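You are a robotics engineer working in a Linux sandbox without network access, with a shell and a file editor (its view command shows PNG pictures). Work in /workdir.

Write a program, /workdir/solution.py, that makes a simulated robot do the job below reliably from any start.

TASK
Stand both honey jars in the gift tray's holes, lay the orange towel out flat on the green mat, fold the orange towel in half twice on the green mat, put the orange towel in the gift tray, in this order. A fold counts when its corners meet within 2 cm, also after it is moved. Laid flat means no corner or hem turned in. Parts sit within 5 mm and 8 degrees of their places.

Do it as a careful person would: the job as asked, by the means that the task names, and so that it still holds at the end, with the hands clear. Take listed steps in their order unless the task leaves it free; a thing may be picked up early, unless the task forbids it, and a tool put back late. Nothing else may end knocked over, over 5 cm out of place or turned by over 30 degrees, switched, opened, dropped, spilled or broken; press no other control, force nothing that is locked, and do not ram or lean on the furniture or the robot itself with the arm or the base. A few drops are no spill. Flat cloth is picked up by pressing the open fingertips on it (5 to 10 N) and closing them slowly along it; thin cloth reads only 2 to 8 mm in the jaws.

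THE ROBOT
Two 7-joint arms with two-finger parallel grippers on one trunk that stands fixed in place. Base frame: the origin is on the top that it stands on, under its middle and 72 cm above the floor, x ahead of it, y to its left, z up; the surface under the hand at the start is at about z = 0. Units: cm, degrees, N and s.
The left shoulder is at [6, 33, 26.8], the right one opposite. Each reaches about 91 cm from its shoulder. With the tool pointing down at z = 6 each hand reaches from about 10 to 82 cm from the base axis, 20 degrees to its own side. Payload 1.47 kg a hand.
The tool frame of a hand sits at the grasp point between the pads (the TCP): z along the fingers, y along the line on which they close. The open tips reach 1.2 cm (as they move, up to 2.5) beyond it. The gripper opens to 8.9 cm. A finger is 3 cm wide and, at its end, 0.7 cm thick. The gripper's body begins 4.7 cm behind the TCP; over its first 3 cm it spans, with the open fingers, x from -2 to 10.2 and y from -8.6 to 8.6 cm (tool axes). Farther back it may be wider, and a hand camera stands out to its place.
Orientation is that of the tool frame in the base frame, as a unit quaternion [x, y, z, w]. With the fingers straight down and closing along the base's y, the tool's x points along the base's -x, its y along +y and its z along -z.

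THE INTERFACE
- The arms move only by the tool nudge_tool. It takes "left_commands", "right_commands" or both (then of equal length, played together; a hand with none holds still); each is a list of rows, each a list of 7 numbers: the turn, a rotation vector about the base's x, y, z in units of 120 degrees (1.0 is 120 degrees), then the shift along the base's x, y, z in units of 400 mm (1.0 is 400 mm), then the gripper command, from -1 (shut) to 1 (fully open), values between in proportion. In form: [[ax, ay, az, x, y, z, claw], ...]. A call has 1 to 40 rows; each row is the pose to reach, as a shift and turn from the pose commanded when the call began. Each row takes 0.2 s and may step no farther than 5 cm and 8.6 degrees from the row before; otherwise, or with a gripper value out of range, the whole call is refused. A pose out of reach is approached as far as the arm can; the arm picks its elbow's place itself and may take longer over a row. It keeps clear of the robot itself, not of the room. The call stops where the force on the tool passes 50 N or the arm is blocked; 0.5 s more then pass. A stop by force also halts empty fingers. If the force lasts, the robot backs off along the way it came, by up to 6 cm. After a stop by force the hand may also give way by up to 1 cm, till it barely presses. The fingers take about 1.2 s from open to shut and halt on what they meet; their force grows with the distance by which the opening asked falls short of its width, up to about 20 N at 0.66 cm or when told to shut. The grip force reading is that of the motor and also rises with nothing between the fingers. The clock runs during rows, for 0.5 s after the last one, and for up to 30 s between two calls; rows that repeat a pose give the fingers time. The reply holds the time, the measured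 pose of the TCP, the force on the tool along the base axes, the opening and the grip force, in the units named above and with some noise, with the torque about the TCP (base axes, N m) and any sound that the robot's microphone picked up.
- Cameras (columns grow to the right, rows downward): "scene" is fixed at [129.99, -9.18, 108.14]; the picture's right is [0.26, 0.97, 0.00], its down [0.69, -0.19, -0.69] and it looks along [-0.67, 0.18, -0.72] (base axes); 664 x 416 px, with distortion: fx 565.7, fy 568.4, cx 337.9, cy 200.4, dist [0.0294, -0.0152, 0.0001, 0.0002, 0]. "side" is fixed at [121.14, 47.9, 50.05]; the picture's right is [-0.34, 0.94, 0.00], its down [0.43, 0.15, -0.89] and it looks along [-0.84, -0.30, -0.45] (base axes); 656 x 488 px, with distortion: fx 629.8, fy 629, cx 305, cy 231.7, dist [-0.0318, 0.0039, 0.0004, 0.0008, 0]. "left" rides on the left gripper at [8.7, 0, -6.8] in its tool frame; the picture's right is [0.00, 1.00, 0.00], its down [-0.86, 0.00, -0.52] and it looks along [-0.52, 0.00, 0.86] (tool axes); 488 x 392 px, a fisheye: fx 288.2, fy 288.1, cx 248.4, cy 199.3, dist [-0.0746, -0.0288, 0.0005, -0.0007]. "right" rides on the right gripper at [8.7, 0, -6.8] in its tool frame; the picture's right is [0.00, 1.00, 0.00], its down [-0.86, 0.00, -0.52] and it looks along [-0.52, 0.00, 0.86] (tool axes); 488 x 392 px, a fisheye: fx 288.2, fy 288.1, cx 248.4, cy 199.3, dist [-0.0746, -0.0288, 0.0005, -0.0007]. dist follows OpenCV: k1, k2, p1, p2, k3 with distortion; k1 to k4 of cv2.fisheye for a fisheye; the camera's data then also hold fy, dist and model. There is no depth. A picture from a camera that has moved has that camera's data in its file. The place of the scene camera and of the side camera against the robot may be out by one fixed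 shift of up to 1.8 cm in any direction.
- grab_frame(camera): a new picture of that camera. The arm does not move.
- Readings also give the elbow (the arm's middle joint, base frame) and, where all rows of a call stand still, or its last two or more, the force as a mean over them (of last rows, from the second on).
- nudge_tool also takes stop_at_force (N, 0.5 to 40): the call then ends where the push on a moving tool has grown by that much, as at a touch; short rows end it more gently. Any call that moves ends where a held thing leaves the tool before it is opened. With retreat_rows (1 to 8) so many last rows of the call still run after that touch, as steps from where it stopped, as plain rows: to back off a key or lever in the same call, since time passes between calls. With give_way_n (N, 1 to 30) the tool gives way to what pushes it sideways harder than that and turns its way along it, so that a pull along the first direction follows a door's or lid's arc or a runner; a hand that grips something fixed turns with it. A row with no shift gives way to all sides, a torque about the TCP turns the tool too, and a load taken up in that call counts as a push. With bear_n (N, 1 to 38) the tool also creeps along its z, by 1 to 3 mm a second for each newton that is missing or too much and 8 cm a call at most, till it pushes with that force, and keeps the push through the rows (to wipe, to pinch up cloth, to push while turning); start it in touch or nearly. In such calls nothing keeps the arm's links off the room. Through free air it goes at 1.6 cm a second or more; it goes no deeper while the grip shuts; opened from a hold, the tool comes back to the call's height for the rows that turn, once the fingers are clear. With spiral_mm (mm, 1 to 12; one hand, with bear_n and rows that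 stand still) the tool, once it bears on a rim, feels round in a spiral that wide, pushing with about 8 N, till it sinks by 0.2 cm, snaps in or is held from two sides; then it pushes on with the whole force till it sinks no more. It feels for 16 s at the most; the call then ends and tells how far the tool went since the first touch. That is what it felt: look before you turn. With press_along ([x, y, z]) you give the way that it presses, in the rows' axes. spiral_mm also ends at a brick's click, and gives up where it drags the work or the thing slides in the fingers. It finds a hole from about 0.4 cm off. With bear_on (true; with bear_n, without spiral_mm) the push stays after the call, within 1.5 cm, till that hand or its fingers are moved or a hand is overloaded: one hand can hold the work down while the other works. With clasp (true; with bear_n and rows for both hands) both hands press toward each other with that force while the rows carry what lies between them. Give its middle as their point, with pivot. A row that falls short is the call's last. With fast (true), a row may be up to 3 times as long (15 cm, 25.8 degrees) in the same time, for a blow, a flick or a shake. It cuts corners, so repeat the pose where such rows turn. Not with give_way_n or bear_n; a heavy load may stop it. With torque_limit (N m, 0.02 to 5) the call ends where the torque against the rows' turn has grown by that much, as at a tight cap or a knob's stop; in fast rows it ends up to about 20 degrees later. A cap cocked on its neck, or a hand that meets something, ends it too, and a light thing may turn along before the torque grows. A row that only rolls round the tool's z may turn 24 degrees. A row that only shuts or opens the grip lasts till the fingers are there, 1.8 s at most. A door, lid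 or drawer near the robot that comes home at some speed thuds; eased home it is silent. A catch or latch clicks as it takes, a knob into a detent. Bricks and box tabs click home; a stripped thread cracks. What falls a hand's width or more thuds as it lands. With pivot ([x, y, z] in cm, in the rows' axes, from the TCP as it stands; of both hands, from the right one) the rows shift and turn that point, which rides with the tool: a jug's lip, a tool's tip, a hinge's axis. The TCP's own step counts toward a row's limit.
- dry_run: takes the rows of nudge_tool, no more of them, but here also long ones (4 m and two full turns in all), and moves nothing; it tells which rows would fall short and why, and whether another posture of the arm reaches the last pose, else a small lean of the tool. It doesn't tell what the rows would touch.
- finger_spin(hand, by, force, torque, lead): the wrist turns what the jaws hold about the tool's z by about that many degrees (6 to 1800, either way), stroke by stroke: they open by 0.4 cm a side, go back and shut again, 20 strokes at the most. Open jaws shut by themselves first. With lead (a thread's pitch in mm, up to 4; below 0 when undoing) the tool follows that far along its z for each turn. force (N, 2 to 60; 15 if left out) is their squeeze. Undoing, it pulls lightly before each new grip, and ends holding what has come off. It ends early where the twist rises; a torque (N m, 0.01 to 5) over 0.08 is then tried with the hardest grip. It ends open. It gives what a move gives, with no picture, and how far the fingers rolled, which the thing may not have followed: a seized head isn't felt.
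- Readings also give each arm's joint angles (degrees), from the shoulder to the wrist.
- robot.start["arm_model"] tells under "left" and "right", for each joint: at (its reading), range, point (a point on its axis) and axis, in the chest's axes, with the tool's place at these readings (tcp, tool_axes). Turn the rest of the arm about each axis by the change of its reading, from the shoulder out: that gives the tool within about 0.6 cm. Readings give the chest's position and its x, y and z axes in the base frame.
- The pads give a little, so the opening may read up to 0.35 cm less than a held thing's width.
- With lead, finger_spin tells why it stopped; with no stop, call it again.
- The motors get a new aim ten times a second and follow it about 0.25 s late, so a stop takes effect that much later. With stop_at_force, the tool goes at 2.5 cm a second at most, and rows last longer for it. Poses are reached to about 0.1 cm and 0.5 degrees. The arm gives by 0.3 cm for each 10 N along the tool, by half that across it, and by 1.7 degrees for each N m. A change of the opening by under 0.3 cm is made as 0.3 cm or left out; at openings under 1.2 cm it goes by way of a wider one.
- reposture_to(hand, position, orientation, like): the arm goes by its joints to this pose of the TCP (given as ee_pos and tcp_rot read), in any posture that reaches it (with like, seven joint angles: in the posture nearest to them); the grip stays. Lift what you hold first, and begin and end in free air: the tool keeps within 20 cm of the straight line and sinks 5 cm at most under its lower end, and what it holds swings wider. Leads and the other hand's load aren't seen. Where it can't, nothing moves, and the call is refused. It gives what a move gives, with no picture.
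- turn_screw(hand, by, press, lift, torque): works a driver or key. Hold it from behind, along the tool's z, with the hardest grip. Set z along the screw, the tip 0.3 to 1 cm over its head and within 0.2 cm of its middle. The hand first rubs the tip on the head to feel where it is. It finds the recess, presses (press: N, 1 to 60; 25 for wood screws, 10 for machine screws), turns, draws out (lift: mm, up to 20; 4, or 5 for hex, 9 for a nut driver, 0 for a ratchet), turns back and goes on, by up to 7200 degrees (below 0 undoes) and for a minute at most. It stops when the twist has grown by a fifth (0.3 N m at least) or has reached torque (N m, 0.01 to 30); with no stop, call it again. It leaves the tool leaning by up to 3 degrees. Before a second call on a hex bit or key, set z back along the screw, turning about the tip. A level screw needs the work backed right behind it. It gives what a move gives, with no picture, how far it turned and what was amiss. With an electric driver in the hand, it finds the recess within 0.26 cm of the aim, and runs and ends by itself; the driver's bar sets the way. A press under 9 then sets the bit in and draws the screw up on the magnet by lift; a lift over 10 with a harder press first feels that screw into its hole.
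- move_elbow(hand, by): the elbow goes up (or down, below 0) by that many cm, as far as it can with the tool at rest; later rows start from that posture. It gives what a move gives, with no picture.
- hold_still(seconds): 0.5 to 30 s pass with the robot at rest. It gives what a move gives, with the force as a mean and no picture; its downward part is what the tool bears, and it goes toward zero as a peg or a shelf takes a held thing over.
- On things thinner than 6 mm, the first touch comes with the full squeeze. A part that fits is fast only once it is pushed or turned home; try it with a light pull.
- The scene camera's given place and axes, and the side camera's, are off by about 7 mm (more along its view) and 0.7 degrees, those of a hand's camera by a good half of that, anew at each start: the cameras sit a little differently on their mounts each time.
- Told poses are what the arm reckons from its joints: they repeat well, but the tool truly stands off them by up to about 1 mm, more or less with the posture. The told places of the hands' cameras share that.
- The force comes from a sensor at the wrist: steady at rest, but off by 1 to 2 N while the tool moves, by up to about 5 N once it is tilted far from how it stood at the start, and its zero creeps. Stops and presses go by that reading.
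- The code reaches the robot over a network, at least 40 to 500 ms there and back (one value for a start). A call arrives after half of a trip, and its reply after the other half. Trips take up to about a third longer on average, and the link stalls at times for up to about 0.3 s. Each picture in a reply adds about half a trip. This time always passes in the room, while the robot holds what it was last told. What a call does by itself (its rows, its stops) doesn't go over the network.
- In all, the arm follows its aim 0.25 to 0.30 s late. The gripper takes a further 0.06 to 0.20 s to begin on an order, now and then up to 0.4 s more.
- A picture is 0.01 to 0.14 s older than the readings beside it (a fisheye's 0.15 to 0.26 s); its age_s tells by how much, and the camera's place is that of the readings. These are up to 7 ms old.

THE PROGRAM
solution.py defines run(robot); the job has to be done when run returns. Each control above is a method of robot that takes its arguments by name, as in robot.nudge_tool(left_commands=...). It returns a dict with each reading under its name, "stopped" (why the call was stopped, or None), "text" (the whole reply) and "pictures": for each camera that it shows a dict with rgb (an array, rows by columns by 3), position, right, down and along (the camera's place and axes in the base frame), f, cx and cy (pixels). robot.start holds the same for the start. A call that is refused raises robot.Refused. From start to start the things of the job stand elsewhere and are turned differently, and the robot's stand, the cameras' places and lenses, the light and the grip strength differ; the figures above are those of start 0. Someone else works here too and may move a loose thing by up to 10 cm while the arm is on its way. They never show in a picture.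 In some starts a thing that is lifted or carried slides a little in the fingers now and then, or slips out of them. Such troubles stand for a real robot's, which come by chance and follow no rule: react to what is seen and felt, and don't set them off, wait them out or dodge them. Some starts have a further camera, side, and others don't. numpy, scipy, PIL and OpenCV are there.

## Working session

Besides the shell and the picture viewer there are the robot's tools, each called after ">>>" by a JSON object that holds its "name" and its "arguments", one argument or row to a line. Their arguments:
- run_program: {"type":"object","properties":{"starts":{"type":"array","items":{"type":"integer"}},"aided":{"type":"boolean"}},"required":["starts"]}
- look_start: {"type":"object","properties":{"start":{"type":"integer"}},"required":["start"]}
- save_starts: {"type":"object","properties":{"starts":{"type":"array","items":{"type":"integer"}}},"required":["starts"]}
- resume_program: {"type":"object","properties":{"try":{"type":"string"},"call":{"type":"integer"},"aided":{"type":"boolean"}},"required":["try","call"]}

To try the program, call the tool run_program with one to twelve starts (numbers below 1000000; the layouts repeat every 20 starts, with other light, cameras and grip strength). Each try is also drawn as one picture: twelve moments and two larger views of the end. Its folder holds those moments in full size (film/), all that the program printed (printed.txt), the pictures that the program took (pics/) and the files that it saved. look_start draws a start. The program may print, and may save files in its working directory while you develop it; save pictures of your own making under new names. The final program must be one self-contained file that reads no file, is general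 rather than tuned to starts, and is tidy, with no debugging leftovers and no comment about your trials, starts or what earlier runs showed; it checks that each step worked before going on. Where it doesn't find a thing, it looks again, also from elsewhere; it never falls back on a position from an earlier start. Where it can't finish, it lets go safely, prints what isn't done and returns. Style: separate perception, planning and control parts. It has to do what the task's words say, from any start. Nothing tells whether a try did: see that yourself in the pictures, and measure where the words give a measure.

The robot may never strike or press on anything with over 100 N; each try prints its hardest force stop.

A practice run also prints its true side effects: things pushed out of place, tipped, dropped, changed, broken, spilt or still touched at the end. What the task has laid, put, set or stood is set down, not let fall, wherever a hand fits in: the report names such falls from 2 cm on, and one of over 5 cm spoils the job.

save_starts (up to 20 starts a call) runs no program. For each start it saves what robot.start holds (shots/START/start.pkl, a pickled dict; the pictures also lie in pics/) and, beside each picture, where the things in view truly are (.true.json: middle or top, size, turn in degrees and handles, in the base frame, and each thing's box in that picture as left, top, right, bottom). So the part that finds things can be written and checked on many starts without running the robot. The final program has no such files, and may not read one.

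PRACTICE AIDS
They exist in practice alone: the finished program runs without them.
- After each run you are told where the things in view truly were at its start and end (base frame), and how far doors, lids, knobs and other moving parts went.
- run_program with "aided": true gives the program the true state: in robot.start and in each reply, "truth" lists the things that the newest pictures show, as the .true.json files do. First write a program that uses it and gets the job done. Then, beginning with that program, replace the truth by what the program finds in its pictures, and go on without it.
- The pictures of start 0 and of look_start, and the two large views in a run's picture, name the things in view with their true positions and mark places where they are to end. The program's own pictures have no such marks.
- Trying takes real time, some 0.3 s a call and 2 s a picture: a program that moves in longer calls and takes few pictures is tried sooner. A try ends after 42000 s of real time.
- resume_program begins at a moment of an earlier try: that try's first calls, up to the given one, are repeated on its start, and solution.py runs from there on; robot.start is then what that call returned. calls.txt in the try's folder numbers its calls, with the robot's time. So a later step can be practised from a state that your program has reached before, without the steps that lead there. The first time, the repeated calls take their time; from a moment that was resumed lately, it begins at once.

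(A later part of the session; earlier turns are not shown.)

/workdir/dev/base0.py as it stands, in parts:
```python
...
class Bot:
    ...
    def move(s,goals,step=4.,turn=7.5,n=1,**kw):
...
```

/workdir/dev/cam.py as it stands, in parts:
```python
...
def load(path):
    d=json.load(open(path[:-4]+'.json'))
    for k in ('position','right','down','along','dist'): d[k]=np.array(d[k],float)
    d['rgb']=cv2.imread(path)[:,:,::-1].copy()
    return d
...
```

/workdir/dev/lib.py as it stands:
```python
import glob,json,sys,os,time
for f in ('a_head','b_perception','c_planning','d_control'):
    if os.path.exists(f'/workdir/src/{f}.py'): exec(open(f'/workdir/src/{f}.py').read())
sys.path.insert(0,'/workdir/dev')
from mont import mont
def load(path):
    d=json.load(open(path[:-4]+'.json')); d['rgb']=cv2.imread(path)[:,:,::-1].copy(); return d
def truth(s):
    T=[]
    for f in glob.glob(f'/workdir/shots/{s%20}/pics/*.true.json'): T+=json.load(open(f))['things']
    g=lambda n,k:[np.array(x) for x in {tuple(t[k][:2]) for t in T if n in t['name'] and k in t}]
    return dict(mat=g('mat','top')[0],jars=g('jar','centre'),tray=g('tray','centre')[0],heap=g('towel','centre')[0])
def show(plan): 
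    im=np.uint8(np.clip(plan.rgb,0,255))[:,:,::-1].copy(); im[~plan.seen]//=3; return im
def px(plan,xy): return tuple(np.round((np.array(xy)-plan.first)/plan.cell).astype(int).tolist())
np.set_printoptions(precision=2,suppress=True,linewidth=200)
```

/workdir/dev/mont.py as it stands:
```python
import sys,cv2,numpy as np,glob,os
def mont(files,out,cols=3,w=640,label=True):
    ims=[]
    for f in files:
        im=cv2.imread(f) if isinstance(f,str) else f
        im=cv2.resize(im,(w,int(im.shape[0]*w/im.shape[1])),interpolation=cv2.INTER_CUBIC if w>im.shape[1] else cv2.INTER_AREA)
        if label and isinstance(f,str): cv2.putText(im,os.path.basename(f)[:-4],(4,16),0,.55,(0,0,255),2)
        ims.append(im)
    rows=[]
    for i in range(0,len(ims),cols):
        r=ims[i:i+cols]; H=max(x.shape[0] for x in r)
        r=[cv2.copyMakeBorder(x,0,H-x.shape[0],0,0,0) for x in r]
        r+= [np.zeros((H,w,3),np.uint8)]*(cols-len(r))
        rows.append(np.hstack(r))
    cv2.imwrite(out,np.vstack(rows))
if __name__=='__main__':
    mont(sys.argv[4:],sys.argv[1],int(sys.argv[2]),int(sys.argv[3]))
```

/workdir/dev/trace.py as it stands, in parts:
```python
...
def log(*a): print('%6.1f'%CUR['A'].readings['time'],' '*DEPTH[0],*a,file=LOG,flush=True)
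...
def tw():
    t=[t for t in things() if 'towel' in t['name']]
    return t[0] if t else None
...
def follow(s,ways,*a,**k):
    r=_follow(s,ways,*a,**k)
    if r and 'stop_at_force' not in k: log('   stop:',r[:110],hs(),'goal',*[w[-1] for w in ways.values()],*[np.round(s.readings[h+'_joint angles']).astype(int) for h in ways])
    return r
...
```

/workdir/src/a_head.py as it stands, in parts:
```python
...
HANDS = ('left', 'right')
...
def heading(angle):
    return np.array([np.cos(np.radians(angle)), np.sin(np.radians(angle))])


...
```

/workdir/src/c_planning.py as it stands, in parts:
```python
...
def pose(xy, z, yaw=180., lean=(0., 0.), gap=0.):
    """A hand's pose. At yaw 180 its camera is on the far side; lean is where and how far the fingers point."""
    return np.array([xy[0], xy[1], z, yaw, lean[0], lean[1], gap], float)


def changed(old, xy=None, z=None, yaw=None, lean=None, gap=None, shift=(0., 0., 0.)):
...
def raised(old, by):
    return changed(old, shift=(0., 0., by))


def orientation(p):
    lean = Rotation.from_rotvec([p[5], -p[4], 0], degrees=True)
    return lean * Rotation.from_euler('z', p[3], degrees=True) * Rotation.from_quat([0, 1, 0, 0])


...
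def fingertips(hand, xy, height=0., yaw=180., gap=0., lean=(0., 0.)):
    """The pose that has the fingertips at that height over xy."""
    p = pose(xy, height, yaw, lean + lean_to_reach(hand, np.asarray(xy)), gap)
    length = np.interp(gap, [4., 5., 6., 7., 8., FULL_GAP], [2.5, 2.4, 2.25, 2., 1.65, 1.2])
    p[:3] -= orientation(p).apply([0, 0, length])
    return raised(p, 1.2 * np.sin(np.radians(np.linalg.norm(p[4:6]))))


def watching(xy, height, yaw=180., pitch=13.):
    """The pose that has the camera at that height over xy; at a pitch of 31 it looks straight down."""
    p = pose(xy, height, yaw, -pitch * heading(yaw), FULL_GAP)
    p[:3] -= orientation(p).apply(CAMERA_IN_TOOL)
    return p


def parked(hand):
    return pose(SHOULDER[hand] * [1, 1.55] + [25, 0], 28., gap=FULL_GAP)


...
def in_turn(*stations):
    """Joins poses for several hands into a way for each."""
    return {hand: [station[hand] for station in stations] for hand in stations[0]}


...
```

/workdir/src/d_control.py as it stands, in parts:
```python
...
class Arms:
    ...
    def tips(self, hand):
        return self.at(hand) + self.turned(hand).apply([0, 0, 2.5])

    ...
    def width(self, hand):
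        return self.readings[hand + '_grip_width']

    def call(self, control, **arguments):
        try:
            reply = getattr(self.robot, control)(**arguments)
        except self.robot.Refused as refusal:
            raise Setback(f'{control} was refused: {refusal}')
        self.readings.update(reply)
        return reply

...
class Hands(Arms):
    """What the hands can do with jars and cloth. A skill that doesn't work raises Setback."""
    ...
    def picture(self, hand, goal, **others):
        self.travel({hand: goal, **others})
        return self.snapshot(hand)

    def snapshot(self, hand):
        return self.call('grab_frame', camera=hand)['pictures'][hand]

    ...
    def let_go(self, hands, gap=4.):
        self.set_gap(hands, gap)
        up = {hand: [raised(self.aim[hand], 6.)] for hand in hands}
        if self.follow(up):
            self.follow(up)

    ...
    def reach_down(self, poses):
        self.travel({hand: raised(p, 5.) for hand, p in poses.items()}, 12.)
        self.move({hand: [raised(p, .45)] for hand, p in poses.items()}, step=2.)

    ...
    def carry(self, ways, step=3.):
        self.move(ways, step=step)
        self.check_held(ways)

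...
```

```bash
cd /workdir && cat dev/trace.py dev/y1.py dev/build.sh dev/l.sh dev/lp.py dev/sq.py dev/s.py dev/ed.py; cat dev/queue.json; ls runs | tail -30
```

```text
# ---- development tracing
import functools, os, time, traceback
LOG=open('log.txt','w'); DEPTH=[0]; CUR={}
np.set_printoptions(precision=1,suppress=True,linewidth=250)
def log(*a): print('%6.1f'%CUR['A'].readings['time'],' '*DEPTH[0],*a,file=LOG,flush=True)
def things():
    T=CUR['A'].readings.get('truth') or []
    return T['things'] if isinstance(T,dict) else T
def tw():
    t=[t for t in things() if 'towel' in t['name']]
    return t[0] if t else None
def tws():
    t=tw()
    if not t: return ''
    c=np.array(t['own_corners']); d=lambda i,j:round(float(np.linalg.norm(c[i]-c[j])),1)
    return 'C%s o%.2f top%.1f d%s'%(str(c.tolist()).replace(' ',''),t['lies_open'],t['top_z'],str([d(0,1),d(1,2),d(2,3),d(3,0),d(0,2),d(1,3)]).replace(' ',''))
def hs():
    L=CUR['A'].readings
    return ' '.join('%s%s w%.2f'%(h[0],str(np.round(L[h+'_ee_pos'],1).tolist()).replace(' ',''),L[h+'_grip_width']) for h in HANDS)
def fmt(r):
    if isinstance(r,Rectangle): return 'R(%s %.1f %s)'%(r.middle,r.turn,r.size)
    if isinstance(r,(float,np.floating)): return '%.2f'%r
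    if isinstance(r,(tuple,list)): return ' '.join(fmt(x) for x in r)
    if isinstance(r,np.ndarray): return str(r)
    return '' if r is None or not isinstance(r,(str,int,bool)) else str(r)
def trace(cls,name,state=True):
    f=getattr(cls,name)
    @functools.wraps(f)
    def g(*a,**k):
        DEPTH[0]+=1
        try: r=f(*a,**k)
        except Setback as e:
            DEPTH[0]-=1
            if not getattr(e,'told',0): log('!!',name,str(e)[:200],hs(),tws()); e.told=1
            raise
        DEPTH[0]-=1
        log(name,fmt(r),*((hs(),tws()) if state else ()))
        return r
    setattr(cls,name,g)
_init=Arms.__init__
def init(s,robot): CUR['A']=s; CUR['n']=0; _init(s,robot)
Arms.__init__=init
_follow=Arms.follow
def follow(s,ways,*a,**k):
    r=_follow(s,ways,*a,**k)
    if r and 'stop_at_force' not in k: log('   stop:',r[:110],hs(),'goal',*[w[-1] for w in ways.values()],*[np.round(s.readings[h+'_joint angles']).astype(int) for h in ways])
    return r
Arms.follow=follow
for n in ('gather','stretch','let_go','drag','take_jar','seat_jar'): trace(Hands,n)
for n in ('rectangle','flaw'): trace(Silhouette,n,False)
trace(Silhouette,'tip')
for n in ('survey','locate_tray','loose_jars','fill_hole','move_jar','take_long_hem','trail','take_far_side','draw_back'): trace(Job,n,False)
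for n in ('spread','slide','fold','pack','recover'): trace(Job,n)
import json
DATA=open('data.jsonl','w')
def rec(tag,**k):
    t=tw(); A=CUR['A']
    d=dict(tag=tag,t=A.readings['time'],cycle=CUR.get('cycle'),C=t and t['own_corners'],open=t and t['lies_open'],top=t and t['top_z'],
           tips={h:np.round(A.tips(h),2).tolist() for h in HANDS},w={h:A.width(h) for h in HANDS},**k)
    print(json.dumps(d,default=lambda o:[*np.round(o.middle,2),round(o.turn,2),*np.round(o.size,2)] if isinstance(o,Rectangle) else np.round(o,3).tolist()),file=DATA,flush=True)
def after(cls,name,fn):
    f=getattr(cls,name)
    def g(*a,**k):
        r=f(*a,**k); fn(r,*a,**k); return r
    setattr(cls,name,g)
after(Hands,'gather',lambda r,*a,**k: rec('gather'))
after(Hands,'carry',lambda r,*a,**k: rec('carry'))
after(Silhouette,'rectangle',lambda r,s,size: rec('rect',R=r,flaw=Silhouette.flaw.__wrapped__(s,r)))
for n in ('spread','fold','pack'): after(Job,n,lambda r,*a,n=n,**k: rec(n,R=r))
_sb=stripe_bearing
def stripe_bearing(*a): r=_sb(*a); log('stripes','%.0f'%r); return r
after(Job,'survey',lambda r,J: log('brink',J.brink-J.mat.middle[0]))
def jars(): return [t for t in things() if 'jar' in t['name']]
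S=int(os.getcwd().split('start')[-1]) if 'start' in os.getcwd() else 0
_run=run
def run(robot):
    try: _run(robot)
    except Exception: traceback.print_exc(file=LOG); LOG.flush(); raise
    log('END',hs(),tws(),'cpu',round(time.process_time()))

# ---- sweep of the second fold and the packing from a once-folded state, by the truth
def TC(): return np.array(tw()['own_corners'])
def spread4(C): return max(np.linalg.norm(a-b) for a in C for b in C)
def show(tag):
    C=TC(); A=CUR['A']; log(tag,str(C.tolist()).replace(' ',''),'max %.1f'%spread4(C),'o',tw()['lies_open'],'top',tw()['top_z'],'w %.2f %.2f'%(A.width('left'),A.width('right')))
def next_params():
    Q=json.load(open('/workdir/dev/queue.json')); p=Q.pop(0); json.dump(Q,open('/workdir/dev/queue.json','w')); return p
def lay_way(start,end,hanging,roll0,roll1,drag):
    length,along,drop=np.linalg.norm(end-start),unit(end-start),hanging+1.2
    spare=max(length-drop,drag)
    for part in np.linspace(0,1,9):
        done=min(part*drop+spare*np.interp(part,[0,.25,1],[0,.6,1]),length)
        yield start+along*done,hanging+2.-part*drop,-along*np.interp(part,[0,.45,1],[roll0,roll0,roll1])
def tips_at(xy,h,yaw,lean,gap=0.):
    p=pose(xy,h,yaw,lean,gap); p[:3]-=orientation(p).apply([0,0,2.5]); return raised(p,.7*np.sin(np.radians(np.linalg.norm(lean))))
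def two(xy,span,h,yaw,lean):
    return {hand:tips_at(xy+[0,s*span/2],h,yaw,lean) for hand,s in zip(HANDS,(1,-1))}
def fold2(H,P,mat):
    C=TC(); hem=C[:,:2].mean(0); sheet=Rectangle(hem+[10.85,0],0.,np.array([21.7,31.5]))
    span=sheet.size[0]-2*P.get('inset',1.3); hanging=P.get('hanging',13.6)
    H.pinch(both_hands(sheet.place(0.,P['offset']),span,0.,0.,180.,gap=P.get('gap',7.8)),P.get('gathered',2.),.4,.3,P.get('force',5.)); show('gather')
    y=mat[1]-8.; far=mat[0]+23
    crease=np.array([min(far-20.,36.),y]); start=crease+[hanging+1.2+P.get('spare',4.),0]
    if P.get('comb'): start=np.array([mat[0]+29.,y])
    turning=np.linspace([*sheet.middle,0.],[*start,-90.],7)
    H.carry(in_turn(*[both_hands(np.array(xy),span,hanging+3.5,line,line+180.) for *xy,line in turning])); show('hang')
    if P.get('comb'):
        r=np.array([P['roll1'],0.])
        way=[two(start,span,hanging+3.5,90.,r),two(start,span,4.,90.,r),two(start-[6,0],span,3.,90.,r),two(crease,span,1.,90.,r)]
    else: way=[two(xy,span,h,90.,lean) for xy,h,lean in lay_way(start,crease,hanging,P['roll0'],P['roll1'],0.)]
    H.carry(in_turn(way[0],way[0])); show('rolled')
    H.carry(in_turn(*way[1:]),step=2.); show('laid')
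    H.let_go(HANDS,3.); show('F2')
    return crease
def packd(H,P,packet,tray):
    """packet: its own +x is toward the spine"""
    place=Rectangle(np.array([tray[0]-2,tray[1]-33.]),90.,packet.size)
    spots={'left':(1.,8.),'right':(1.,-8.)}
    H.reach_down({h:fingertips(h,packet.place(*s),0.,90.) for h,s in spots.items()})
    H.follow({h:[H.aim[h]]+[fingertips(h,Rectangle(packet.middle+(place.middle-packet.middle)*k,90.*k,0).place(*s),.3,90.+90*k) for k in np.linspace(0,1,10)[1:]] for h,s in spots.items()},step=1.,bear_n=3.)
    H.move({h:[raised(H.aim[h],6.)] for h in HANDS}); show('flat')
def packe(H,P,tray):
    C=TC(); spine=np.array([C[:,0].mean()+10.8,C[:,1].mean()+15.2]); gap=P.get('pgap',7.8)
    H.travel({'right':watching(spine+[2,-22],20.,270.,-18.)})
    shot=lambda: P.get('pics') and (H.snapshot('right'),H.snapshot('scene'))
    at=spine-[0,P.get('pin',3.2)]
    H.pinch({'left':fingertips('left',at,0.,180.,gap)},P.get('pgathered',3.),.3,.25,5.); show('pgather'); shot()
    rim=tray[1]-10.6
    for y,h,roll in P['way']:
        H.carry({'left':[tips_at((tray[0],rim+y),h,180.,(0,-roll))]},step=P.get('step',2.)); show('plaid'); shot()
    H.let_go(['left'],3.)
    show('PACK')
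    H.picture('left',watching(tray,27.))
def _run(robot):
    H=Hands(robot); P=next_params(); log('P',P); H.call('hold_still',seconds=.5)
    mat=np.array([35.,10.5]); tray=mat+[7.5,37.5]
    try:
        if 'offset' in P:
            crease=fold2(H,P,mat)
            H.picture('left',watching(crease+[6,0],27.),right=parked('right'))
        else:
            if P.get('turn'): packd(H,P,Rectangle(np.array([39.,2.3]),0.,np.array([16,21.7])),tray); H.call('hold_still',seconds=.5)
            packe(H,P,tray)
    except Setback as e: log('!!',e)
#!/bin/bash
# usage: build.sh [dev files...]
cd /workdir; cat src/[a-e]_*.py "$@" > solution.py; python3 -m pyflakes solution.py 2>/dev/null; python3 -c "import solution"
#!/bin/bash
# l.sh N : experiment lines of the last N tries
cd /workdir; for d in $(ls -d runs/* | tail -n $1); do echo "== $d"; grep -E "^ *[0-9.]+ +(P|gather \[|hang|rolled|laid|F1|F2|pgather|phang|pstart|plaid|PACK|!!|stop:|iron|flat)|Error" $d/log.txt | grep -E "${2:-.}" | cut -c1-200; done
"""lp.py N cols w : the last picture of each of the last N tries"""
exec(open('/workdir/dev/lib.py').read())
ims=[]
for d in sorted(glob.glob('/workdir/runs/*'))[-int(sys.argv[1]):]:
    im=cv2.imread(sorted(glob.glob(d+'/pics/*.png'))[-1])[:270,70:430].copy(); cv2.putText(im,d.split('/')[-1],(4,16),0,.5,(0,0,255),1); ims.append(im)
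mont(ims,'/workdir/dev/m.png',int(sys.argv[2]),int(sys.argv[3]))
"""sq.py cam cols w x0 y0 x1 y1 : all pictures of a camera in the last try"""
exec(open('/workdir/dev/lib.py').read())
d=sorted(glob.glob('/workdir/runs/*'))[-1]; x0,y0,x1,y1=map(int,sys.argv[4:8])
fs=[f for f in sorted(glob.glob(d+f'/pics/*{sys.argv[1]}.png')) if '/000' not in f]
mont([cv2.imread(f)[y0:y1,x0:x1].copy() for f in fs[-int((sys.argv+[99])[8]):]],'/workdir/dev/m.png',int(sys.argv[2]),int(sys.argv[3]))
"""compact digest of the logs of a run: s.py 031 [start...]"""
import re,sys,glob,json,numpy as np
fs=sorted(glob.glob(f'/workdir/runs/{sys.argv[1]}_start*/log.txt'),key=lambda f:int(f.split('start')[-1].split('/')[0]))
def num(x): return ('%.1f'%x)
for f in fs:
    s=f.split('start')[-1].split('/')[0]
    if sys.argv[2:] and s not in sys.argv[2:]: continue
    out=[]; last=None; jars=False
    for l in open(f):
        w=l.split()
        if len(w)<2: continue
        m=re.search(r'C(\[\[.*?\]\]) o([\d.]+) top([\d.]+)',l); C=np.array(json.loads(m.group(1))) if m else None
        H={h:(np.array(json.loads(p)),float(x)) for h,p,x in re.findall(r'([lr])(\[[-\d.,]+\]) w(-?[\d.]+)',l)}
        k=w[1]
        if k=='note': out.append(' '.join(w[2:]).replace('|','\n   '))
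        if k=='tip' and C is not None:
            tip=np.array(re.findall(r'-?\d+\.?\d*',l.split('tip')[1])[:2],float); out.append('t%.0f'%np.linalg.norm(C[:,:2]-tip,axis=1).min())
        if k=='gather': out.append('w'+'/'.join('%d'%(100*h[1]+.5) for h in H.values() if h[0][2]<7.5 and h[1]<3))
        if k=='stretch': out.append('S%.0f'%float(w[2]))
        if k=='flaw': out.append('flaw'+w[2])
        if k=='rectangle': r=[float(x) for x in re.findall(r'-?\d+\.?\d*',l.split('rectangle')[1])]; out.append('[%.1fx%.1f]'%(r[3],r[4]))
        if k=='!!': out.append('!!'+w[2]+':'+' '.join(l.split(w[2],1)[1].split(' l[')[0].split(';')[0].split()[-4:])+'@'+w[0].split('.')[0])
        if k=='stripes': out.append('LR'[float(w[2])<0]+w[2].strip('-'))
        if k in('trail','take_far_side','draw_back'): out.append({'trail':'tr','take_far_side':'FAR','draw_back':'BACK'}[k])
        if k=='slide': out.append('slid')
        if k in('spread','fold','pack','END') and C is not None:
            d=lambda i,j:np.linalg.norm(C[i]-C[j])
            if k=='spread': out.append('FLAT o%s top%s'%(m.group(2),m.group(3)))
            elif k=='fold' and d(0,1)>20: out.append('F1 %s,%s'%(num(d(1,2)),num(d(0,3))))
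            else: out.append({'fold':'F2','pack':'PACK','END':'END@'+w[0].split('.')[0]}[k]+' %s'%num(max(d(i,j) for i in range(4) for j in range(4))))
        if 'Error' in l or 'Setback:' in l: out.append(l.strip()[:150])
        if C is not None: last=C
    print(s+':',*out)
def sub(path,old,new,cnt=1):
    s=open(path).read(); assert s.count(old)>=1,(path,old[:60]); open(path,'w').write(s.replace(old,new,cnt))
def cut(path,a,b,new):
    s=open(path).read(); i=s.index(a); j=s.index(b,i) if b else len(s); open(path,'w').write(s[:i]+new+s[j:])
A,B,C,D,E='src/a_head.py','src/b_perception.py','src/c_planning.py','src/d_control.py','src/e_job.py'
[]031_start11
031_start16
031_start18
031_start2
031_start7
031_start9
032_start0
032_start1
032_start11
032_start14
032_start16
032_start19
032_start2
032_start3
032_start7
032_start9
033_start0
033_start1
033_start14
033_start16
033_start19
033_start22
033_start29
033_start3
033_start31
033_start7
034_start1
035_start1
036_start1
037_start1
```

```bash
cd /workdir && python3 - <<'E'
import json,glob,numpy as np
np.set_printoptions(precision=1,suppress=True,linewidth=200)
t=json.load(open(glob.glob('shots/1/*scene*.true.json')[0] if glob.glob('shots/1/*scene*.true.json') else glob.glob('shots/1/**/*scene*.true.json',recursive=True)[0]))
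T=t['things'] if isinstance(t,dict) else t
print([x for x in T if 'towel' in x['name']])
for f in sorted(glob.glob('runs/033_*/data.jsonl')):
    for l in open(f):
        d=json.loads(l)
        if d['tag'] in('spread','fold') : print(f.split('/')[1][9:],d['tag'],int(d['t']),str(d['C']).replace(' ',''),d['top'],d['R'][3:])
E
ls -d runs/03[4-7]*; dev/l.sh 1
```

```text
[{'name': 'orange towel', 'centre': [44.5, -22.0, 2.1], 'corners': [[37.9, -31.1, 3.9], [56.4, -16.7, 0.7], [48.9, -10.2, 2.0], [33.7, -31.2, 0.6]], 'top_z': 5.6, 'own_corners': [[33.7, -31.2, 0.6], [35.2, -22.8, 0.1], [56.4, -16.7, 0.7], [40.2, -26.2, 5.6]], 'lies_open': 0.2, 'box': [161, 330, 340, 417]}]
0 spread 498 [[56.4,30.7,0.1],[26.1,29.6,0.1],[26.3,-13.4,0.1],[57.5,-12.3,0.2]] 1.6 [31.71, 42.97]
0 fold 546 [[28.7,-12.8,0.6],[30.4,18.4,0.4],[29.7,17.6,0.3],[31.0,-13.4,0.1]] 1.8 [21.83, 31.64]
0 fold 582 [[31.5,13.6,0.5],[29.6,11.1,0.1],[33.2,12.6,0.3],[31.7,12.3,0.5]] 2.3 [16.64, 22.54]
1 spread 244 [[25.8,30.1,0.7],[56.8,29.5,0.5],[57.4,-12.2,0.1],[26.1,-12.7,0.1]] 0.8 [31.55, 43.08]
1 fold 280 [[30.2,18.2,0.1],[30.6,-13.1,0.2],[30.4,-13.1,1.1],[30.0,17.8,0.3]] 1.2 [21.91, 31.85]
1 fold 312 [[30.0,12.4,0.3],[31.5,12.8,0.7],[31.5,12.8,1.5],[33.1,12.9,0.1]] 2.6 [16.79, 22.21]
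14 spread 270 [[58.0,33.9,0.8],[27.0,33.8,0.7],[25.7,-8.6,0.1],[56.0,-8.0,1.1]] 1.1 [31.77, 43.23]
29 spread 351 [[52.9,34.7,0.1],[22.0,34.5,0.1],[21.2,-7.8,0.1],[52.1,-7.1,0.1]] 0.9 [30.95, 42.53]
29 fold 388 [[30.8,-9.3,0.1],[30.3,21.8,0.1],[30.0,22.9,0.1],[30.6,-7.7,0.3]] 1.8 [21.72, 32.05]
29 fold 421 [[31.4,18.1,0.4],[32.1,17.6,0.1],[33.1,18.2,0.1],[33.6,19.1,0.4]] 2.3 [16.71, 22.29]
3 spread 263 [[57.4,24.5,0.1],[26.7,24.2,0.1],[26.3,-18.5,0.1],[57.0,-17.4,0.1]] 0.8 [31.8, 42.94]
3 fold 299 [[32.8,-18.1,0.1],[30.4,12.4,0.5],[29.9,13.3,0.4],[30.4,-16.8,1.2]] 2.5 [21.93, 32.25]
3 fold 332 [[31.4,8.1,0.1],[32.0,7.3,0.1],[33.6,8.2,0.1],[33.6,8.8,0.3]] 2.3 [16.97, 22.43]
runs/034_start1
runs/035_start1
runs/036_start1
runs/037_start1
== runs/037_start1
 312.7  P {'turn': 1, 'pics': 1, 'way': [[-9, 6, 20], [-3, 10, 30], [3, 11, 40], [8, 8, 40], [13, 5, 35], [15.5, 1.8, 20]]}
 327.0  flat [[29.8,5.9,0.4],[29.5,7.4,0.7],[29.5,7.4,1.5],[29.5,9.0,0.1]] max 3.1 o 0.26 top 2.5 w 0.00 0.00
 343.2  pgather [[30.1,8.6,0.4],[30.2,10.3,0.7],[30.3,10.4,1.5],[29.9,11.7,0.1]] max 3.1 o 0.22 top 5.7 w 1.37 8.83
 345.2  plaid [[32.0,20.1,0.4],[32.2,21.8,0.4],[32.2,21.7,1.2],[31.8,21.0,0.1]] max 1.8 o 0.2 top 9.3 w 1.39 8.83
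 346.8  plaid [[32.7,31.7,0.4],[33.0,33.1,1.0],[32.9,32.5,1.3],[32.7,28.7,0.1]] max 4.5 o 0.15 top 13.3 w 1.39 8.83
 348.4  plaid [[32.7,34.8,1.7],[32.9,36.0,3.2],[32.9,35.5,3.7],[32.9,32.8,0.1]] max 4.5 o 0.17 top 14.1 w 1.39 8.83
 349.8  plaid [[32.5,35.9,4.0],[32.5,37.6,4.2],[32.6,37.6,5.0],[32.6,33.8,1.0]] max 5.5 o 0.22 top 11.2 w 1.39 8.83
 351.2  plaid [[32.4,41.5,0.9],[32.4,43.3,1.1],[32.4,43.4,1.9],[32.5,38.3,0.8]] max 5.2 o 0.23 top 8.3 w 1.39 8.83
 352.6  plaid [[32.3,42.2,0.9],[32.2,43.8,1.1],[32.1,43.9,1.9],[32.7,39.0,0.6]] max 5.1 o 0.24 top 5.3 w 1.39 8.83
 355.0  PACK [[32.3,42.2,0.9],[32.2,43.8,1.0],[32.1,43.8,1.8],[32.7,38.9,0.6]] max 5.1 o 0.26 top 3.7 w 3.00 8.83
```

```bash
cd /workdir
cat > dev/y2.py <<'E'

# ---- resume harness: each queue entry is a python snippet
def TC(): return np.array(tw()['own_corners'])
def spread4(C): return max(np.linalg.norm(a-b) for a in C for b in C)
def say(*a): log('>',*a)
def show(tag):
    C=TC(); A=CUR['A']; say(tag,str(C.tolist()).replace(' ',''),'max %.1f'%spread4(C),'top',tw()['top_z'],'w %.2f %.2f'%(A.width('left'),A.width('right')))
def tips_at(xy,h,yaw,lean,gap=0.):
    p=pose(xy,h,yaw,lean,gap); p[:3]-=orientation(p).apply([0,0,2.5]); return raised(p,.7*np.sin(np.radians(np.linalg.norm(lean))))
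def two(xy,span,h,yaw,lean=(0,0),line=-90.,gap=0.):
    yaws=yaw if isinstance(yaw,tuple) else (yaw,yaw)
    return {hand:tips_at(np.array(xy)+s*heading(line)*span/2,h,w,lean,gap) for hand,s,w in zip(HANDS,(-1,1),yaws)}
exec(open('/workdir/dev/y2lib.py').read())
def _run(robot):
    Q=json.load(open('/workdir/dev/queue.json')); P=Q.pop(0); json.dump(Q,open('/workdir/dev/queue.json','w'))
    H=globals()['H']=Hands(robot); say(P); H.call('hold_still',seconds=.5)
    try: exec(P,globals())
    except Setback as e: say('!!',e)
E
cat > dev/y2lib.py <<'E'
def ridge(gaps,force=5.,rise=0.,offset=0.,inset=1.3,pics=0,rows=3,shut=0.,yawl=0.,lift=True):
    C0=TC(); y=C0[:,1].mean()+offset; x=C0[:,0].mean()
    H.reach_down({'left':fingertips('left',(x+inset,y),0.,yawl,gaps[0]),'right':fingertips('right',(x+21.7-inset,y),0.,180.,gaps[0])})
    def note(g):
        d=(TC()-C0)[:,1]; F=[H.readings[h+'_wrist_force'][2] for h in HANDS]
        say('g%.1f top %.1f %.1f bot %.1f %.1f w %.2f %.2f F %.0f %.0f'%(g,-d[3],d[2],-d[0],d[1],H.width('left'),H.width('right'),*F))
        if pics: H.snapshot('left')
    for a,b in zip(gaps[:1]+gaps,gaps):
        H.follow({h:[changed(H.aim[h],gap=g) for g in np.linspace(a,b,rows+1)[1:]] for h in HANDS},bear_n=force)
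        if pics or b==gaps[-1]: note(b)
    H.follow({h:[changed(raised(H.aim[h],rise),gap=shut)]*2 for h in HANDS})
    H.move({h:[raised(H.aim[h],.3)] for h in HANDS}); note(0)
    if lift:
        H.move({h:[raised(H.aim[h],17.)]*4 for h in HANDS},step=2.5); z=H.tips('left')[2]-TC()[:,2]
        say('hang top %.1f %.1f bot %.1f %.1f w %.2f %.2f'%(z[3],z[2],z[0],z[1],H.width('left'),H.width('right')))
        if pics: H.snapshot('left')
E
cat > dev/q.py <<'E'
import sys,json; json.dump(sys.argv[1:],open('/workdir/dev/queue.json','w'))
E
cat > dev/l.sh <<'E'
#!/bin/bash
# l.sh N [pattern]: experiment lines of the last N tries
cd /workdir; for d in $(ls -dtr runs/* | tail -n $1); do grep -E "^ *[0-9.]+ +(>|stop:)|Error" $d/log.txt | grep -E "${2:-.}" | sed -E 's/^ *[0-9.]+ +>? ?//' | cut -c1-220; done
E
dev/build.sh dev/trace.py dev/y2.py; python3 dev/q.py "ridge([7.,6.,5.,4.,3.,2.,1.3],pics=1)"; sed -n 116,121p runs/033_start1/calls.txt | cut -c1-150
```

```text
116 273.7 s nudge_tool
117 280.1 s nudge_tool
118 280.1 s grab_frame
119 285.1 s nudge_tool
120 286.3 s nudge_tool
121 290.7 s nudge_tool
```

>>> {"name": "resume_program", "arguments": {
  "try": "033_start1",
  "call": 118,
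  "aided": true
}}

```text
start 1: the program ran to its end; ended at 314 s after 22 calls; force stops 0; side effects: gift towel is still touched; picture: runs/038_start1/film.png
truly, at the start (base frame, cm): little honey jar middle [32.7, 19.0, 3.8], turned 65.0 degrees; little honey jar middle [39.1, 28.3, 3.8], turned 114.0 degrees; orange towel middle [44.5, -22.0, 2.1], its own corners [[33.7, -31.2, 0.6], [35.2, -22.8, 0.1], [56.4, -16.7, 0.7], [40.2, -26.2, 5.6]], 20% lying open; green mat top [35.0, 10.5, 0.0], turned 90.0 degrees; gift tray top [42.5, 48.0, 0.5], turned 90.0 degrees; gift tray middle [39.0, 48.0, 1.8], turned 90.0 degrees
truly, at the end (base frame, cm): little honey jar middle [24.8, 40.8, 4.3], turned 114.0 degrees; little honey jar middle [24.9, 54.8, 4.3], turned 157.0 degrees; orange towel middle [40.5, 2.7, 12.3], its own corners [[31.0, 3.8, 3.4], [31.5, 2.2, 5.4], [30.5, 0.8, 5.3], [30.1, 4.4, 5.9]], 7% lying open; green mat top [35.0, 10.5, 0.0], turned 90.0 degrees; gift tray top [42.5, 48.0, 0.5], turned 90.0 degrees
```

```bash
cd /workdir; dev/l.sh 1; python3 dev/sq.py left 3 400 128 150 368 330
```

```text
ridge([7.,6.,5.,4.,3.,2.,1.3],pics=1)
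g7.0 top -0.0 0.0 bot -0.0 0.0 w 7.03 6.96 F 5 5
g6.0 top 0.6 0.3 bot 0.6 0.3 w 5.95 6.05 F 5 6
g5.0 top 1.1 0.8 bot 1.1 0.9 w 4.97 4.99 F 6 6
g4.0 top 1.6 1.2 bot 1.6 1.3 w 4.03 3.96 F 6 6
g3.0 top 2.2 1.9 bot 2.1 1.9 w 3.00 2.95 F 5 5
g2.0 top 2.6 2.3 bot 2.2 2.4 w 2.04 1.99 F 5 5
g1.3 top 2.8 2.7 bot 2.3 2.7 w 1.27 1.20 F 5 5
g0.0 top 3.1 3.1 bot 2.2 3.2 w 0.41 0.43 F 0 0
hang top 11.6 12.3 bot 14.1 12.2 w 0.41 0.43
```

View /workdir/dev/m.png

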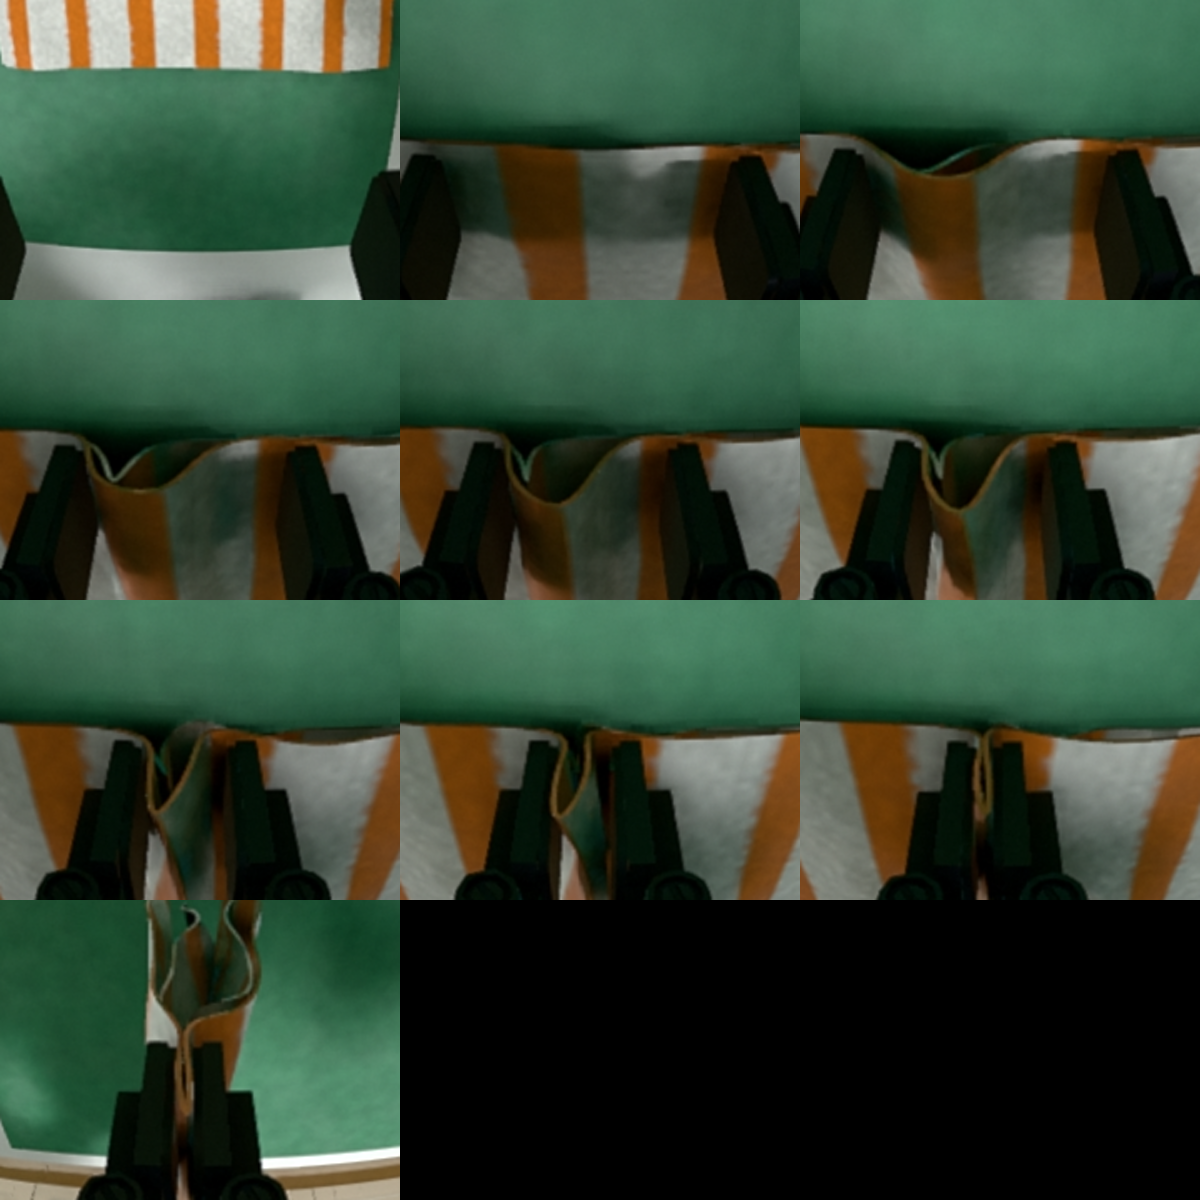

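```bash
cd /workdir && cat > dev/mq.py <<'E'
"""mq.py N cam cols w x0 y0 x1 y1 last : the last pictures of a camera in each of the last N tries"""
exec(open('/workdir/dev/lib.py').read())
import os
x0,y0,x1,y1,last=map(int,sys.argv[5:10]); ims=[]
for d in sorted(glob.glob('/workdir/runs/*'),key=os.path.getmtime)[-int(sys.argv[1]):]:
    ims+=[cv2.imread(f)[y0:y1,x0:x1].copy() for f in sorted(glob.glob(d+f'/pics/*{sys.argv[2]}.png'))[-last:]]
mont(ims,'/workdir/dev/m.png',int(sys.argv[3]),int(sys.argv[4]))
E
python3 dev/q.py "ridge([4.,3.,2.,1.3],pics=1)" "ridge([3.2,2.5,1.9,1.3],pics=1,force=10.)" "ridge([5.,4.,2.5,1.3],pics=1,force=10.)"
```

```text
(no output)
```

>>> {"name": "resume_program", "arguments": {
  "try": "033_start1",
  "call": 118,
  "aided": true
}}

```text
start 1: the program ran to its end; ended at 304 s after 16 calls; force stops 0; side effects: gift towel is still touched; picture: runs/039_start1/film.png
truly, at the start (base frame, cm): little honey jar middle [32.7, 19.0, 3.8], turned 65.0 degrees; little honey jar middle [39.1, 28.3, 3.8], turned 114.0 degrees; orange towel middle [44.5, -22.0, 2.1], its own corners [[33.7, -31.2, 0.6], [35.2, -22.8, 0.1], [56.4, -16.7, 0.7], [40.2, -26.2, 5.6]], 20% lying open; green mat top [35.0, 10.5, 0.0], turned 90.0 degrees; gift tray top [42.5, 48.0, 0.5], turned 90.0 degrees; gift tray middle [39.0, 48.0, 1.8], turned 90.0 degrees
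truly, at the end (base frame, cm): little honey jar middle [24.8, 40.8, 4.3], turned 114.0 degrees; little honey jar middle [24.9, 54.8, 4.3], turned 157.0 degrees; orange towel middle [42.6, 2.3, 9.1], its own corners [[35.1, 5.0, 0.1], [39.2, -4.6, 0.7], [30.6, 0.2, 3.8], [31.6, 1.5, 3.7]], 13% lying open; green mat top [35.0, 10.5, 0.0], turned 90.0 degrees; gift tray top [42.5, 48.0, 0.5], turned 90.0 degrees
```

>>> {"name": "resume_program", "arguments": {
  "try": "033_start1",
  "call": 118,
  "aided": true
}}

```text
start 1: the program ran to its end; ended at 311 s after 16 calls; force stops 0; side effects: gift towel is still touched; picture: runs/040_start1/film.png
truly, at the start (base frame, cm): little honey jar middle [32.7, 19.0, 3.8], turned 65.0 degrees; little honey jar middle [39.1, 28.3, 3.8], turned 114.0 degrees; orange towel middle [44.5, -22.0, 2.1], its own corners [[33.7, -31.2, 0.6], [35.2, -22.8, 0.1], [56.4, -16.7, 0.7], [40.2, -26.2, 5.6]], 20% lying open; green mat top [35.0, 10.5, 0.0], turned 90.0 degrees; gift tray top [42.5, 48.0, 0.5], turned 90.0 degrees; gift tray middle [39.0, 48.0, 1.8], turned 90.0 degrees
truly, at the end (base frame, cm): little honey jar middle [24.8, 40.8, 4.3], turned 114.0 degrees; little honey jar middle [24.9, 54.8, 4.3], turned 157.0 degrees; orange towel middle [43.7, 2.3, 8.1], its own corners [[39.2, 10.3, 0.1], [44.6, -5.0, 0.9], [30.5, 0.6, 3.4], [31.2, 1.5, 3.5]], 16% lying open; green mat top [35.0, 10.5, 0.0], turned 90.0 degrees; gift tray top [42.5, 48.0, 0.5], turned 90.0 degrees
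```

>>> {"name": "resume_program", "arguments": {
  "try": "033_start1",
  "call": 118,
  "aided": true
}}

```text
start 1: the program ran to its end; ended at 308 s after 16 calls; force stops 0; side effects: gift towel is still touched; picture: runs/041_start1/film.png
truly, at the start (base frame, cm): little honey jar middle [32.7, 19.0, 3.8], turned 65.0 degrees; little honey jar middle [39.1, 28.3, 3.8], turned 114.0 degrees; orange towel middle [44.5, -22.0, 2.1], its own corners [[33.7, -31.2, 0.6], [35.2, -22.8, 0.1], [56.4, -16.7, 0.7], [40.2, -26.2, 5.6]], 20% lying open; green mat top [35.0, 10.5, 0.0], turned 90.0 degrees; gift tray top [42.5, 48.0, 0.5], turned 90.0 degrees; gift tray middle [39.0, 48.0, 1.8], turned 90.0 degrees
truly, at the end (base frame, cm): little honey jar middle [24.8, 40.8, 4.3], turned 114.0 degrees; little honey jar middle [24.9, 54.8, 4.3], turned 157.0 degrees; orange towel middle [40.3, 2.5, 10.6], its own corners [[30.0, 2.1, 3.0], [30.5, 1.0, 3.4], [30.5, 0.7, 3.8], [29.9, 3.0, 4.5]], 7% lying open; green mat top [35.0, 10.5, 0.0], turned 90.0 degrees; gift tray top [42.5, 48.0, 0.5], turned 90.0 degrees
```

```bash
cd /workdir; dev/l.sh 3; python3 dev/mq.py 3 left 5 230 178 150 318 300 5
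```

```text
ridge([4.,3.,2.,1.3],pics=1)
g4.0 top 0.1 0.0 bot -0.0 0.0 w 3.96 4.01 F 6 5
g3.0 top 0.6 0.3 bot 0.6 0.3 w 3.00 2.88 F 5 5
g2.0 top 0.9 0.7 bot 0.7 0.5 w 1.99 1.99 F 5 5
g1.3 top 1.4 1.0 bot 0.9 0.6 w 1.25 1.20 F 5 5
g0.0 top 1.5 1.6 bot 0.7 0.6 w 0.24 0.36 F 0 1
hang top 14.0 13.9 bot 17.5 16.9 w 0.24 0.36
ridge([3.2,2.5,1.9,1.3],pics=1,force=10.)
g3.2 top 0.5 0.0 bot 0.4 0.0 w 3.19 3.19 F 10 12
g2.5 top 0.7 0.1 bot 0.7 0.0 w 2.52 2.47 F 9 10
g1.9 top 0.9 0.3 bot 0.8 0.3 w 1.92 1.80 F 8 10
g1.3 top 1.0 0.6 bot 0.9 0.3 w 1.32 1.25 F 11 10
g0.0 top 1.3 1.4 bot 1.0 0.5 w 0.29 0.24 F 3 3
hang top 14.1 14.2 bot 17.4 16.6 w 0.29 0.24
ridge([5.,4.,2.5,1.3],pics=1,force=10.)
g5.0 top -0.0 0.0 bot -0.0 0.0 w 5.04 5.09 F 12 10
g4.0 top 0.6 0.3 bot 0.6 0.3 w 4.03 4.01 F 10 10
g2.5 top 1.5 1.1 bot 1.4 1.1 w 2.45 2.52 F 9 10
g1.3 top 2.0 1.6 bot 1.9 1.5 w 1.37 1.37 F 9 10
g0.0 top 2.0 1.7 bot 2.0 1.7 w 0.36 0.53 F 3 5
hang top 12.9 13.6 bot 14.3 14.0 w 0.36 0.53
```

View /workdir/dev/m.png

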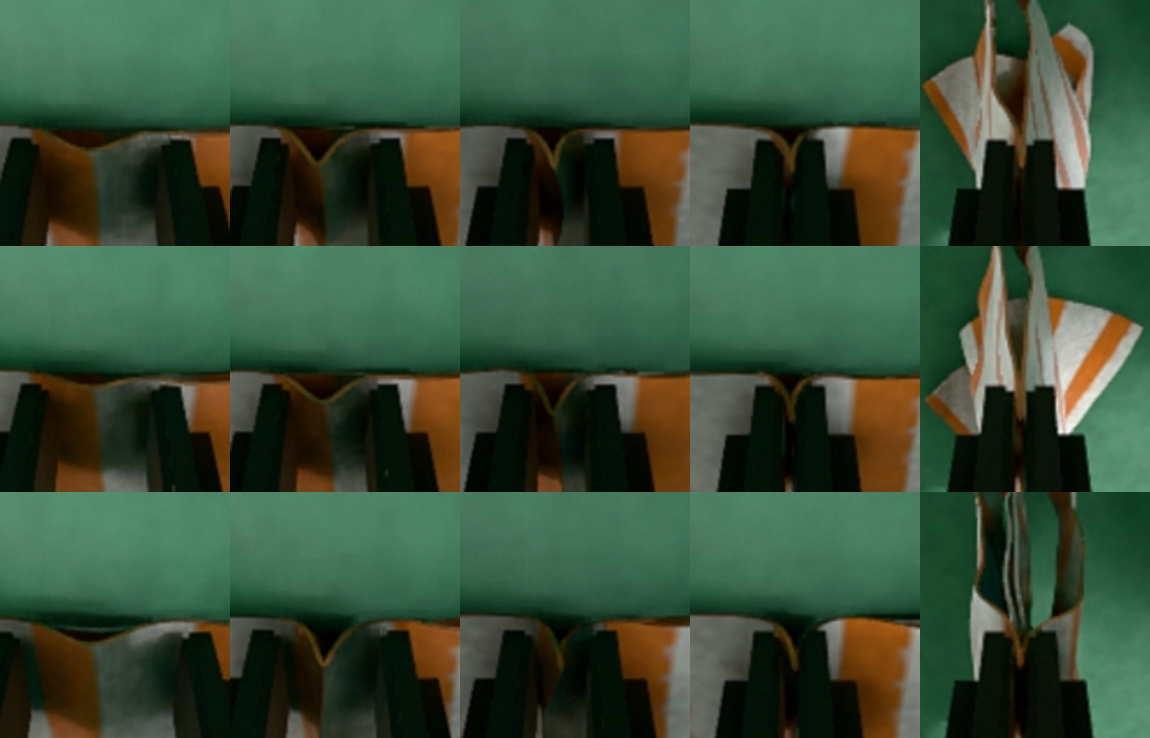

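```bash
cd /workdir && cat >> dev/y2lib.py <<'E'
BR=60.
def comb(way=((2.5,17,45),(2.5,9,45),(-12,9,45),(-21,1,35)),y=2.5,pic=True,extra=0.,gap=3.):
    span=H.span()+extra; mid=(H.tips('left')+H.tips('right'))/2; yaws=[H.aim[h][3] for h in HANDS]
    H.carry(in_turn(*[two(mid[:2]+k*(np.array([BR+way[0][0],y])-mid[:2]),span,way[0][1],tuple(w-90*k for w in yaws),line=-90*k) for k in np.linspace(0,1,6)[1:]]))
    H.carry(in_turn(*[two((BR+x,y),span,h,tuple(w-90 for w in yaws),(r,0)) for x,h,r in way]),step=2.); show('laid')
    H.let_go(HANDS,gap); show('F2')
    if pic: side()
def side(d=(-9,7),h=9.):
    """oblique close view of the open corner"""
    C=TC()[:,:2].mean(0)
    H.picture('left',watching(C+[7.5,11.],15.,90.,-8.),right=parked('right'))
    H.picture('left',watching(C+[7.5,-10.],24.,180.,20.))
E
python3 dev/q.py "ridge([5.,1.3],rows=6,force=10.,yawl=180.);comb()" "ridge([5.6,1.3],rows=6,force=10.,yawl=180.,offset=.3);comb()"
```

```text
(no output)
```

>>> {"name": "resume_program", "arguments": {
  "try": "033_start1",
  "call": 118,
  "aided": true
}}

```text
start 1: the program ran to its end; ended at 322 s after 16 calls; force stops 0; side effects: none; picture: runs/042_start1/film.png
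truly, at the start (base frame, cm): little honey jar middle [32.7, 19.0, 3.8], turned 65.0 degrees; little honey jar middle [39.1, 28.3, 3.8], turned 114.0 degrees; orange towel middle [44.5, -22.0, 2.1], its own corners [[33.7, -31.2, 0.6], [35.2, -22.8, 0.1], [56.4, -16.7, 0.7], [40.2, -26.2, 5.6]], 20% lying open; green mat top [35.0, 10.5, 0.0], turned 90.0 degrees; gift tray top [42.5, 48.0, 0.5], turned 90.0 degrees; gift tray middle [39.0, 48.0, 1.8], turned 90.0 degrees
truly, at the end (base frame, cm): little honey jar middle [24.8, 40.8, 4.3], turned 114.0 degrees; little honey jar middle [24.9, 54.8, 4.3], turned 157.0 degrees; orange towel middle [45.3, 3.3, 0.3], its own corners [[53.0, 13.4, 0.6], [52.5, 13.7, 0.7], [52.4, 13.6, 0.1], [52.4, 13.5, 1.1]], 26% lying open; green mat top [35.0, 10.5, 0.0], turned 90.0 degrees; gift tray top [42.5, 48.0, 0.5], turned 90.0 degrees
```

>>> {"name": "resume_program", "arguments": {
  "try": "033_start1",
  "call": 118,
  "aided": true
}}

```text
start 1: the program ran to its end; ended at 327 s after 16 calls; force stops 0; side effects: none; picture: runs/043_start1/film.png
truly, at the start (base frame, cm): little honey jar middle [32.7, 19.0, 3.8], turned 65.0 degrees; little honey jar middle [39.1, 28.3, 3.8], turned 114.0 degrees; orange towel middle [44.5, -22.0, 2.1], its own corners [[33.7, -31.2, 0.6], [35.2, -22.8, 0.1], [56.4, -16.7, 0.7], [40.2, -26.2, 5.6]], 20% lying open; green mat top [35.0, 10.5, 0.0], turned 90.0 degrees; gift tray top [42.5, 48.0, 0.5], turned 90.0 degrees; gift tray middle [39.0, 48.0, 1.8], turned 90.0 degrees
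truly, at the end (base frame, cm): little honey jar middle [24.8, 40.8, 4.3], turned 114.0 degrees; little honey jar middle [24.9, 54.8, 4.3], turned 157.0 degrees; orange towel middle [46.9, -0.9, 0.8], its own corners [[60.8, -4.9, 0.3], [49.4, -0.4, 0.1], [52.8, 12.6, 0.1], [51.3, 12.6, 0.3]], 33% lying open; green mat top [35.0, 10.5, 0.0], turned 90.0 degrees; gift tray top [42.5, 48.0, 0.5], turned 90.0 degrees
```

```bash
cd /workdir; dev/l.sh 2; python3 dev/mq.py 2 left 2 480 44 0 444 290 2
```

```text
ridge([5.,1.3],rows=6,force=10.,yawl=180.);comb()
g1.3 top 2.1 1.4 bot 2.0 1.4 w 1.32 1.32 F 12 9
g0.0 top 1.9 1.7 bot 1.8 1.6 w 0.41 0.36 F 2 5
hang top 13.6 14.0 bot 14.3 14.0 w 0.41 0.36
laid [[52.9,13.4,0.6],[52.5,13.7,0.7],[52.4,13.7,0.1],[52.4,13.5,1.1]] max 1.0 top 2.8 w 0.41 0.36
F2 [[53.0,13.4,0.6],[52.5,13.7,0.7],[52.4,13.6,0.1],[52.4,13.5,1.1]] max 1.0 top 1.3 w 3.00 2.95
ridge([5.6,1.3],rows=6,force=10.,yawl=180.,offset=.3);comb()
g1.3 top 2.4 1.7 bot 2.3 1.7 w 1.39 1.27 F 9 10
g0.0 top 2.4 1.8 bot 2.3 1.7 w 1.25 0.53 F 2 5
hang top 12.4 14.1 bot 17.3 16.6 w 1.25 0.31
laid [[60.7,-4.8,0.3],[49.4,-0.4,0.1],[52.8,12.6,0.1],[51.3,12.5,0.3]] max 19.7 top 3.3 w 1.20 0.29
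F2 [[60.8,-4.9,0.3],[49.4,-0.4,0.1],[52.8,12.6,0.1],[51.3,12.6,0.3]] max 19.9 top 3.4 w 3.00 3.00
```

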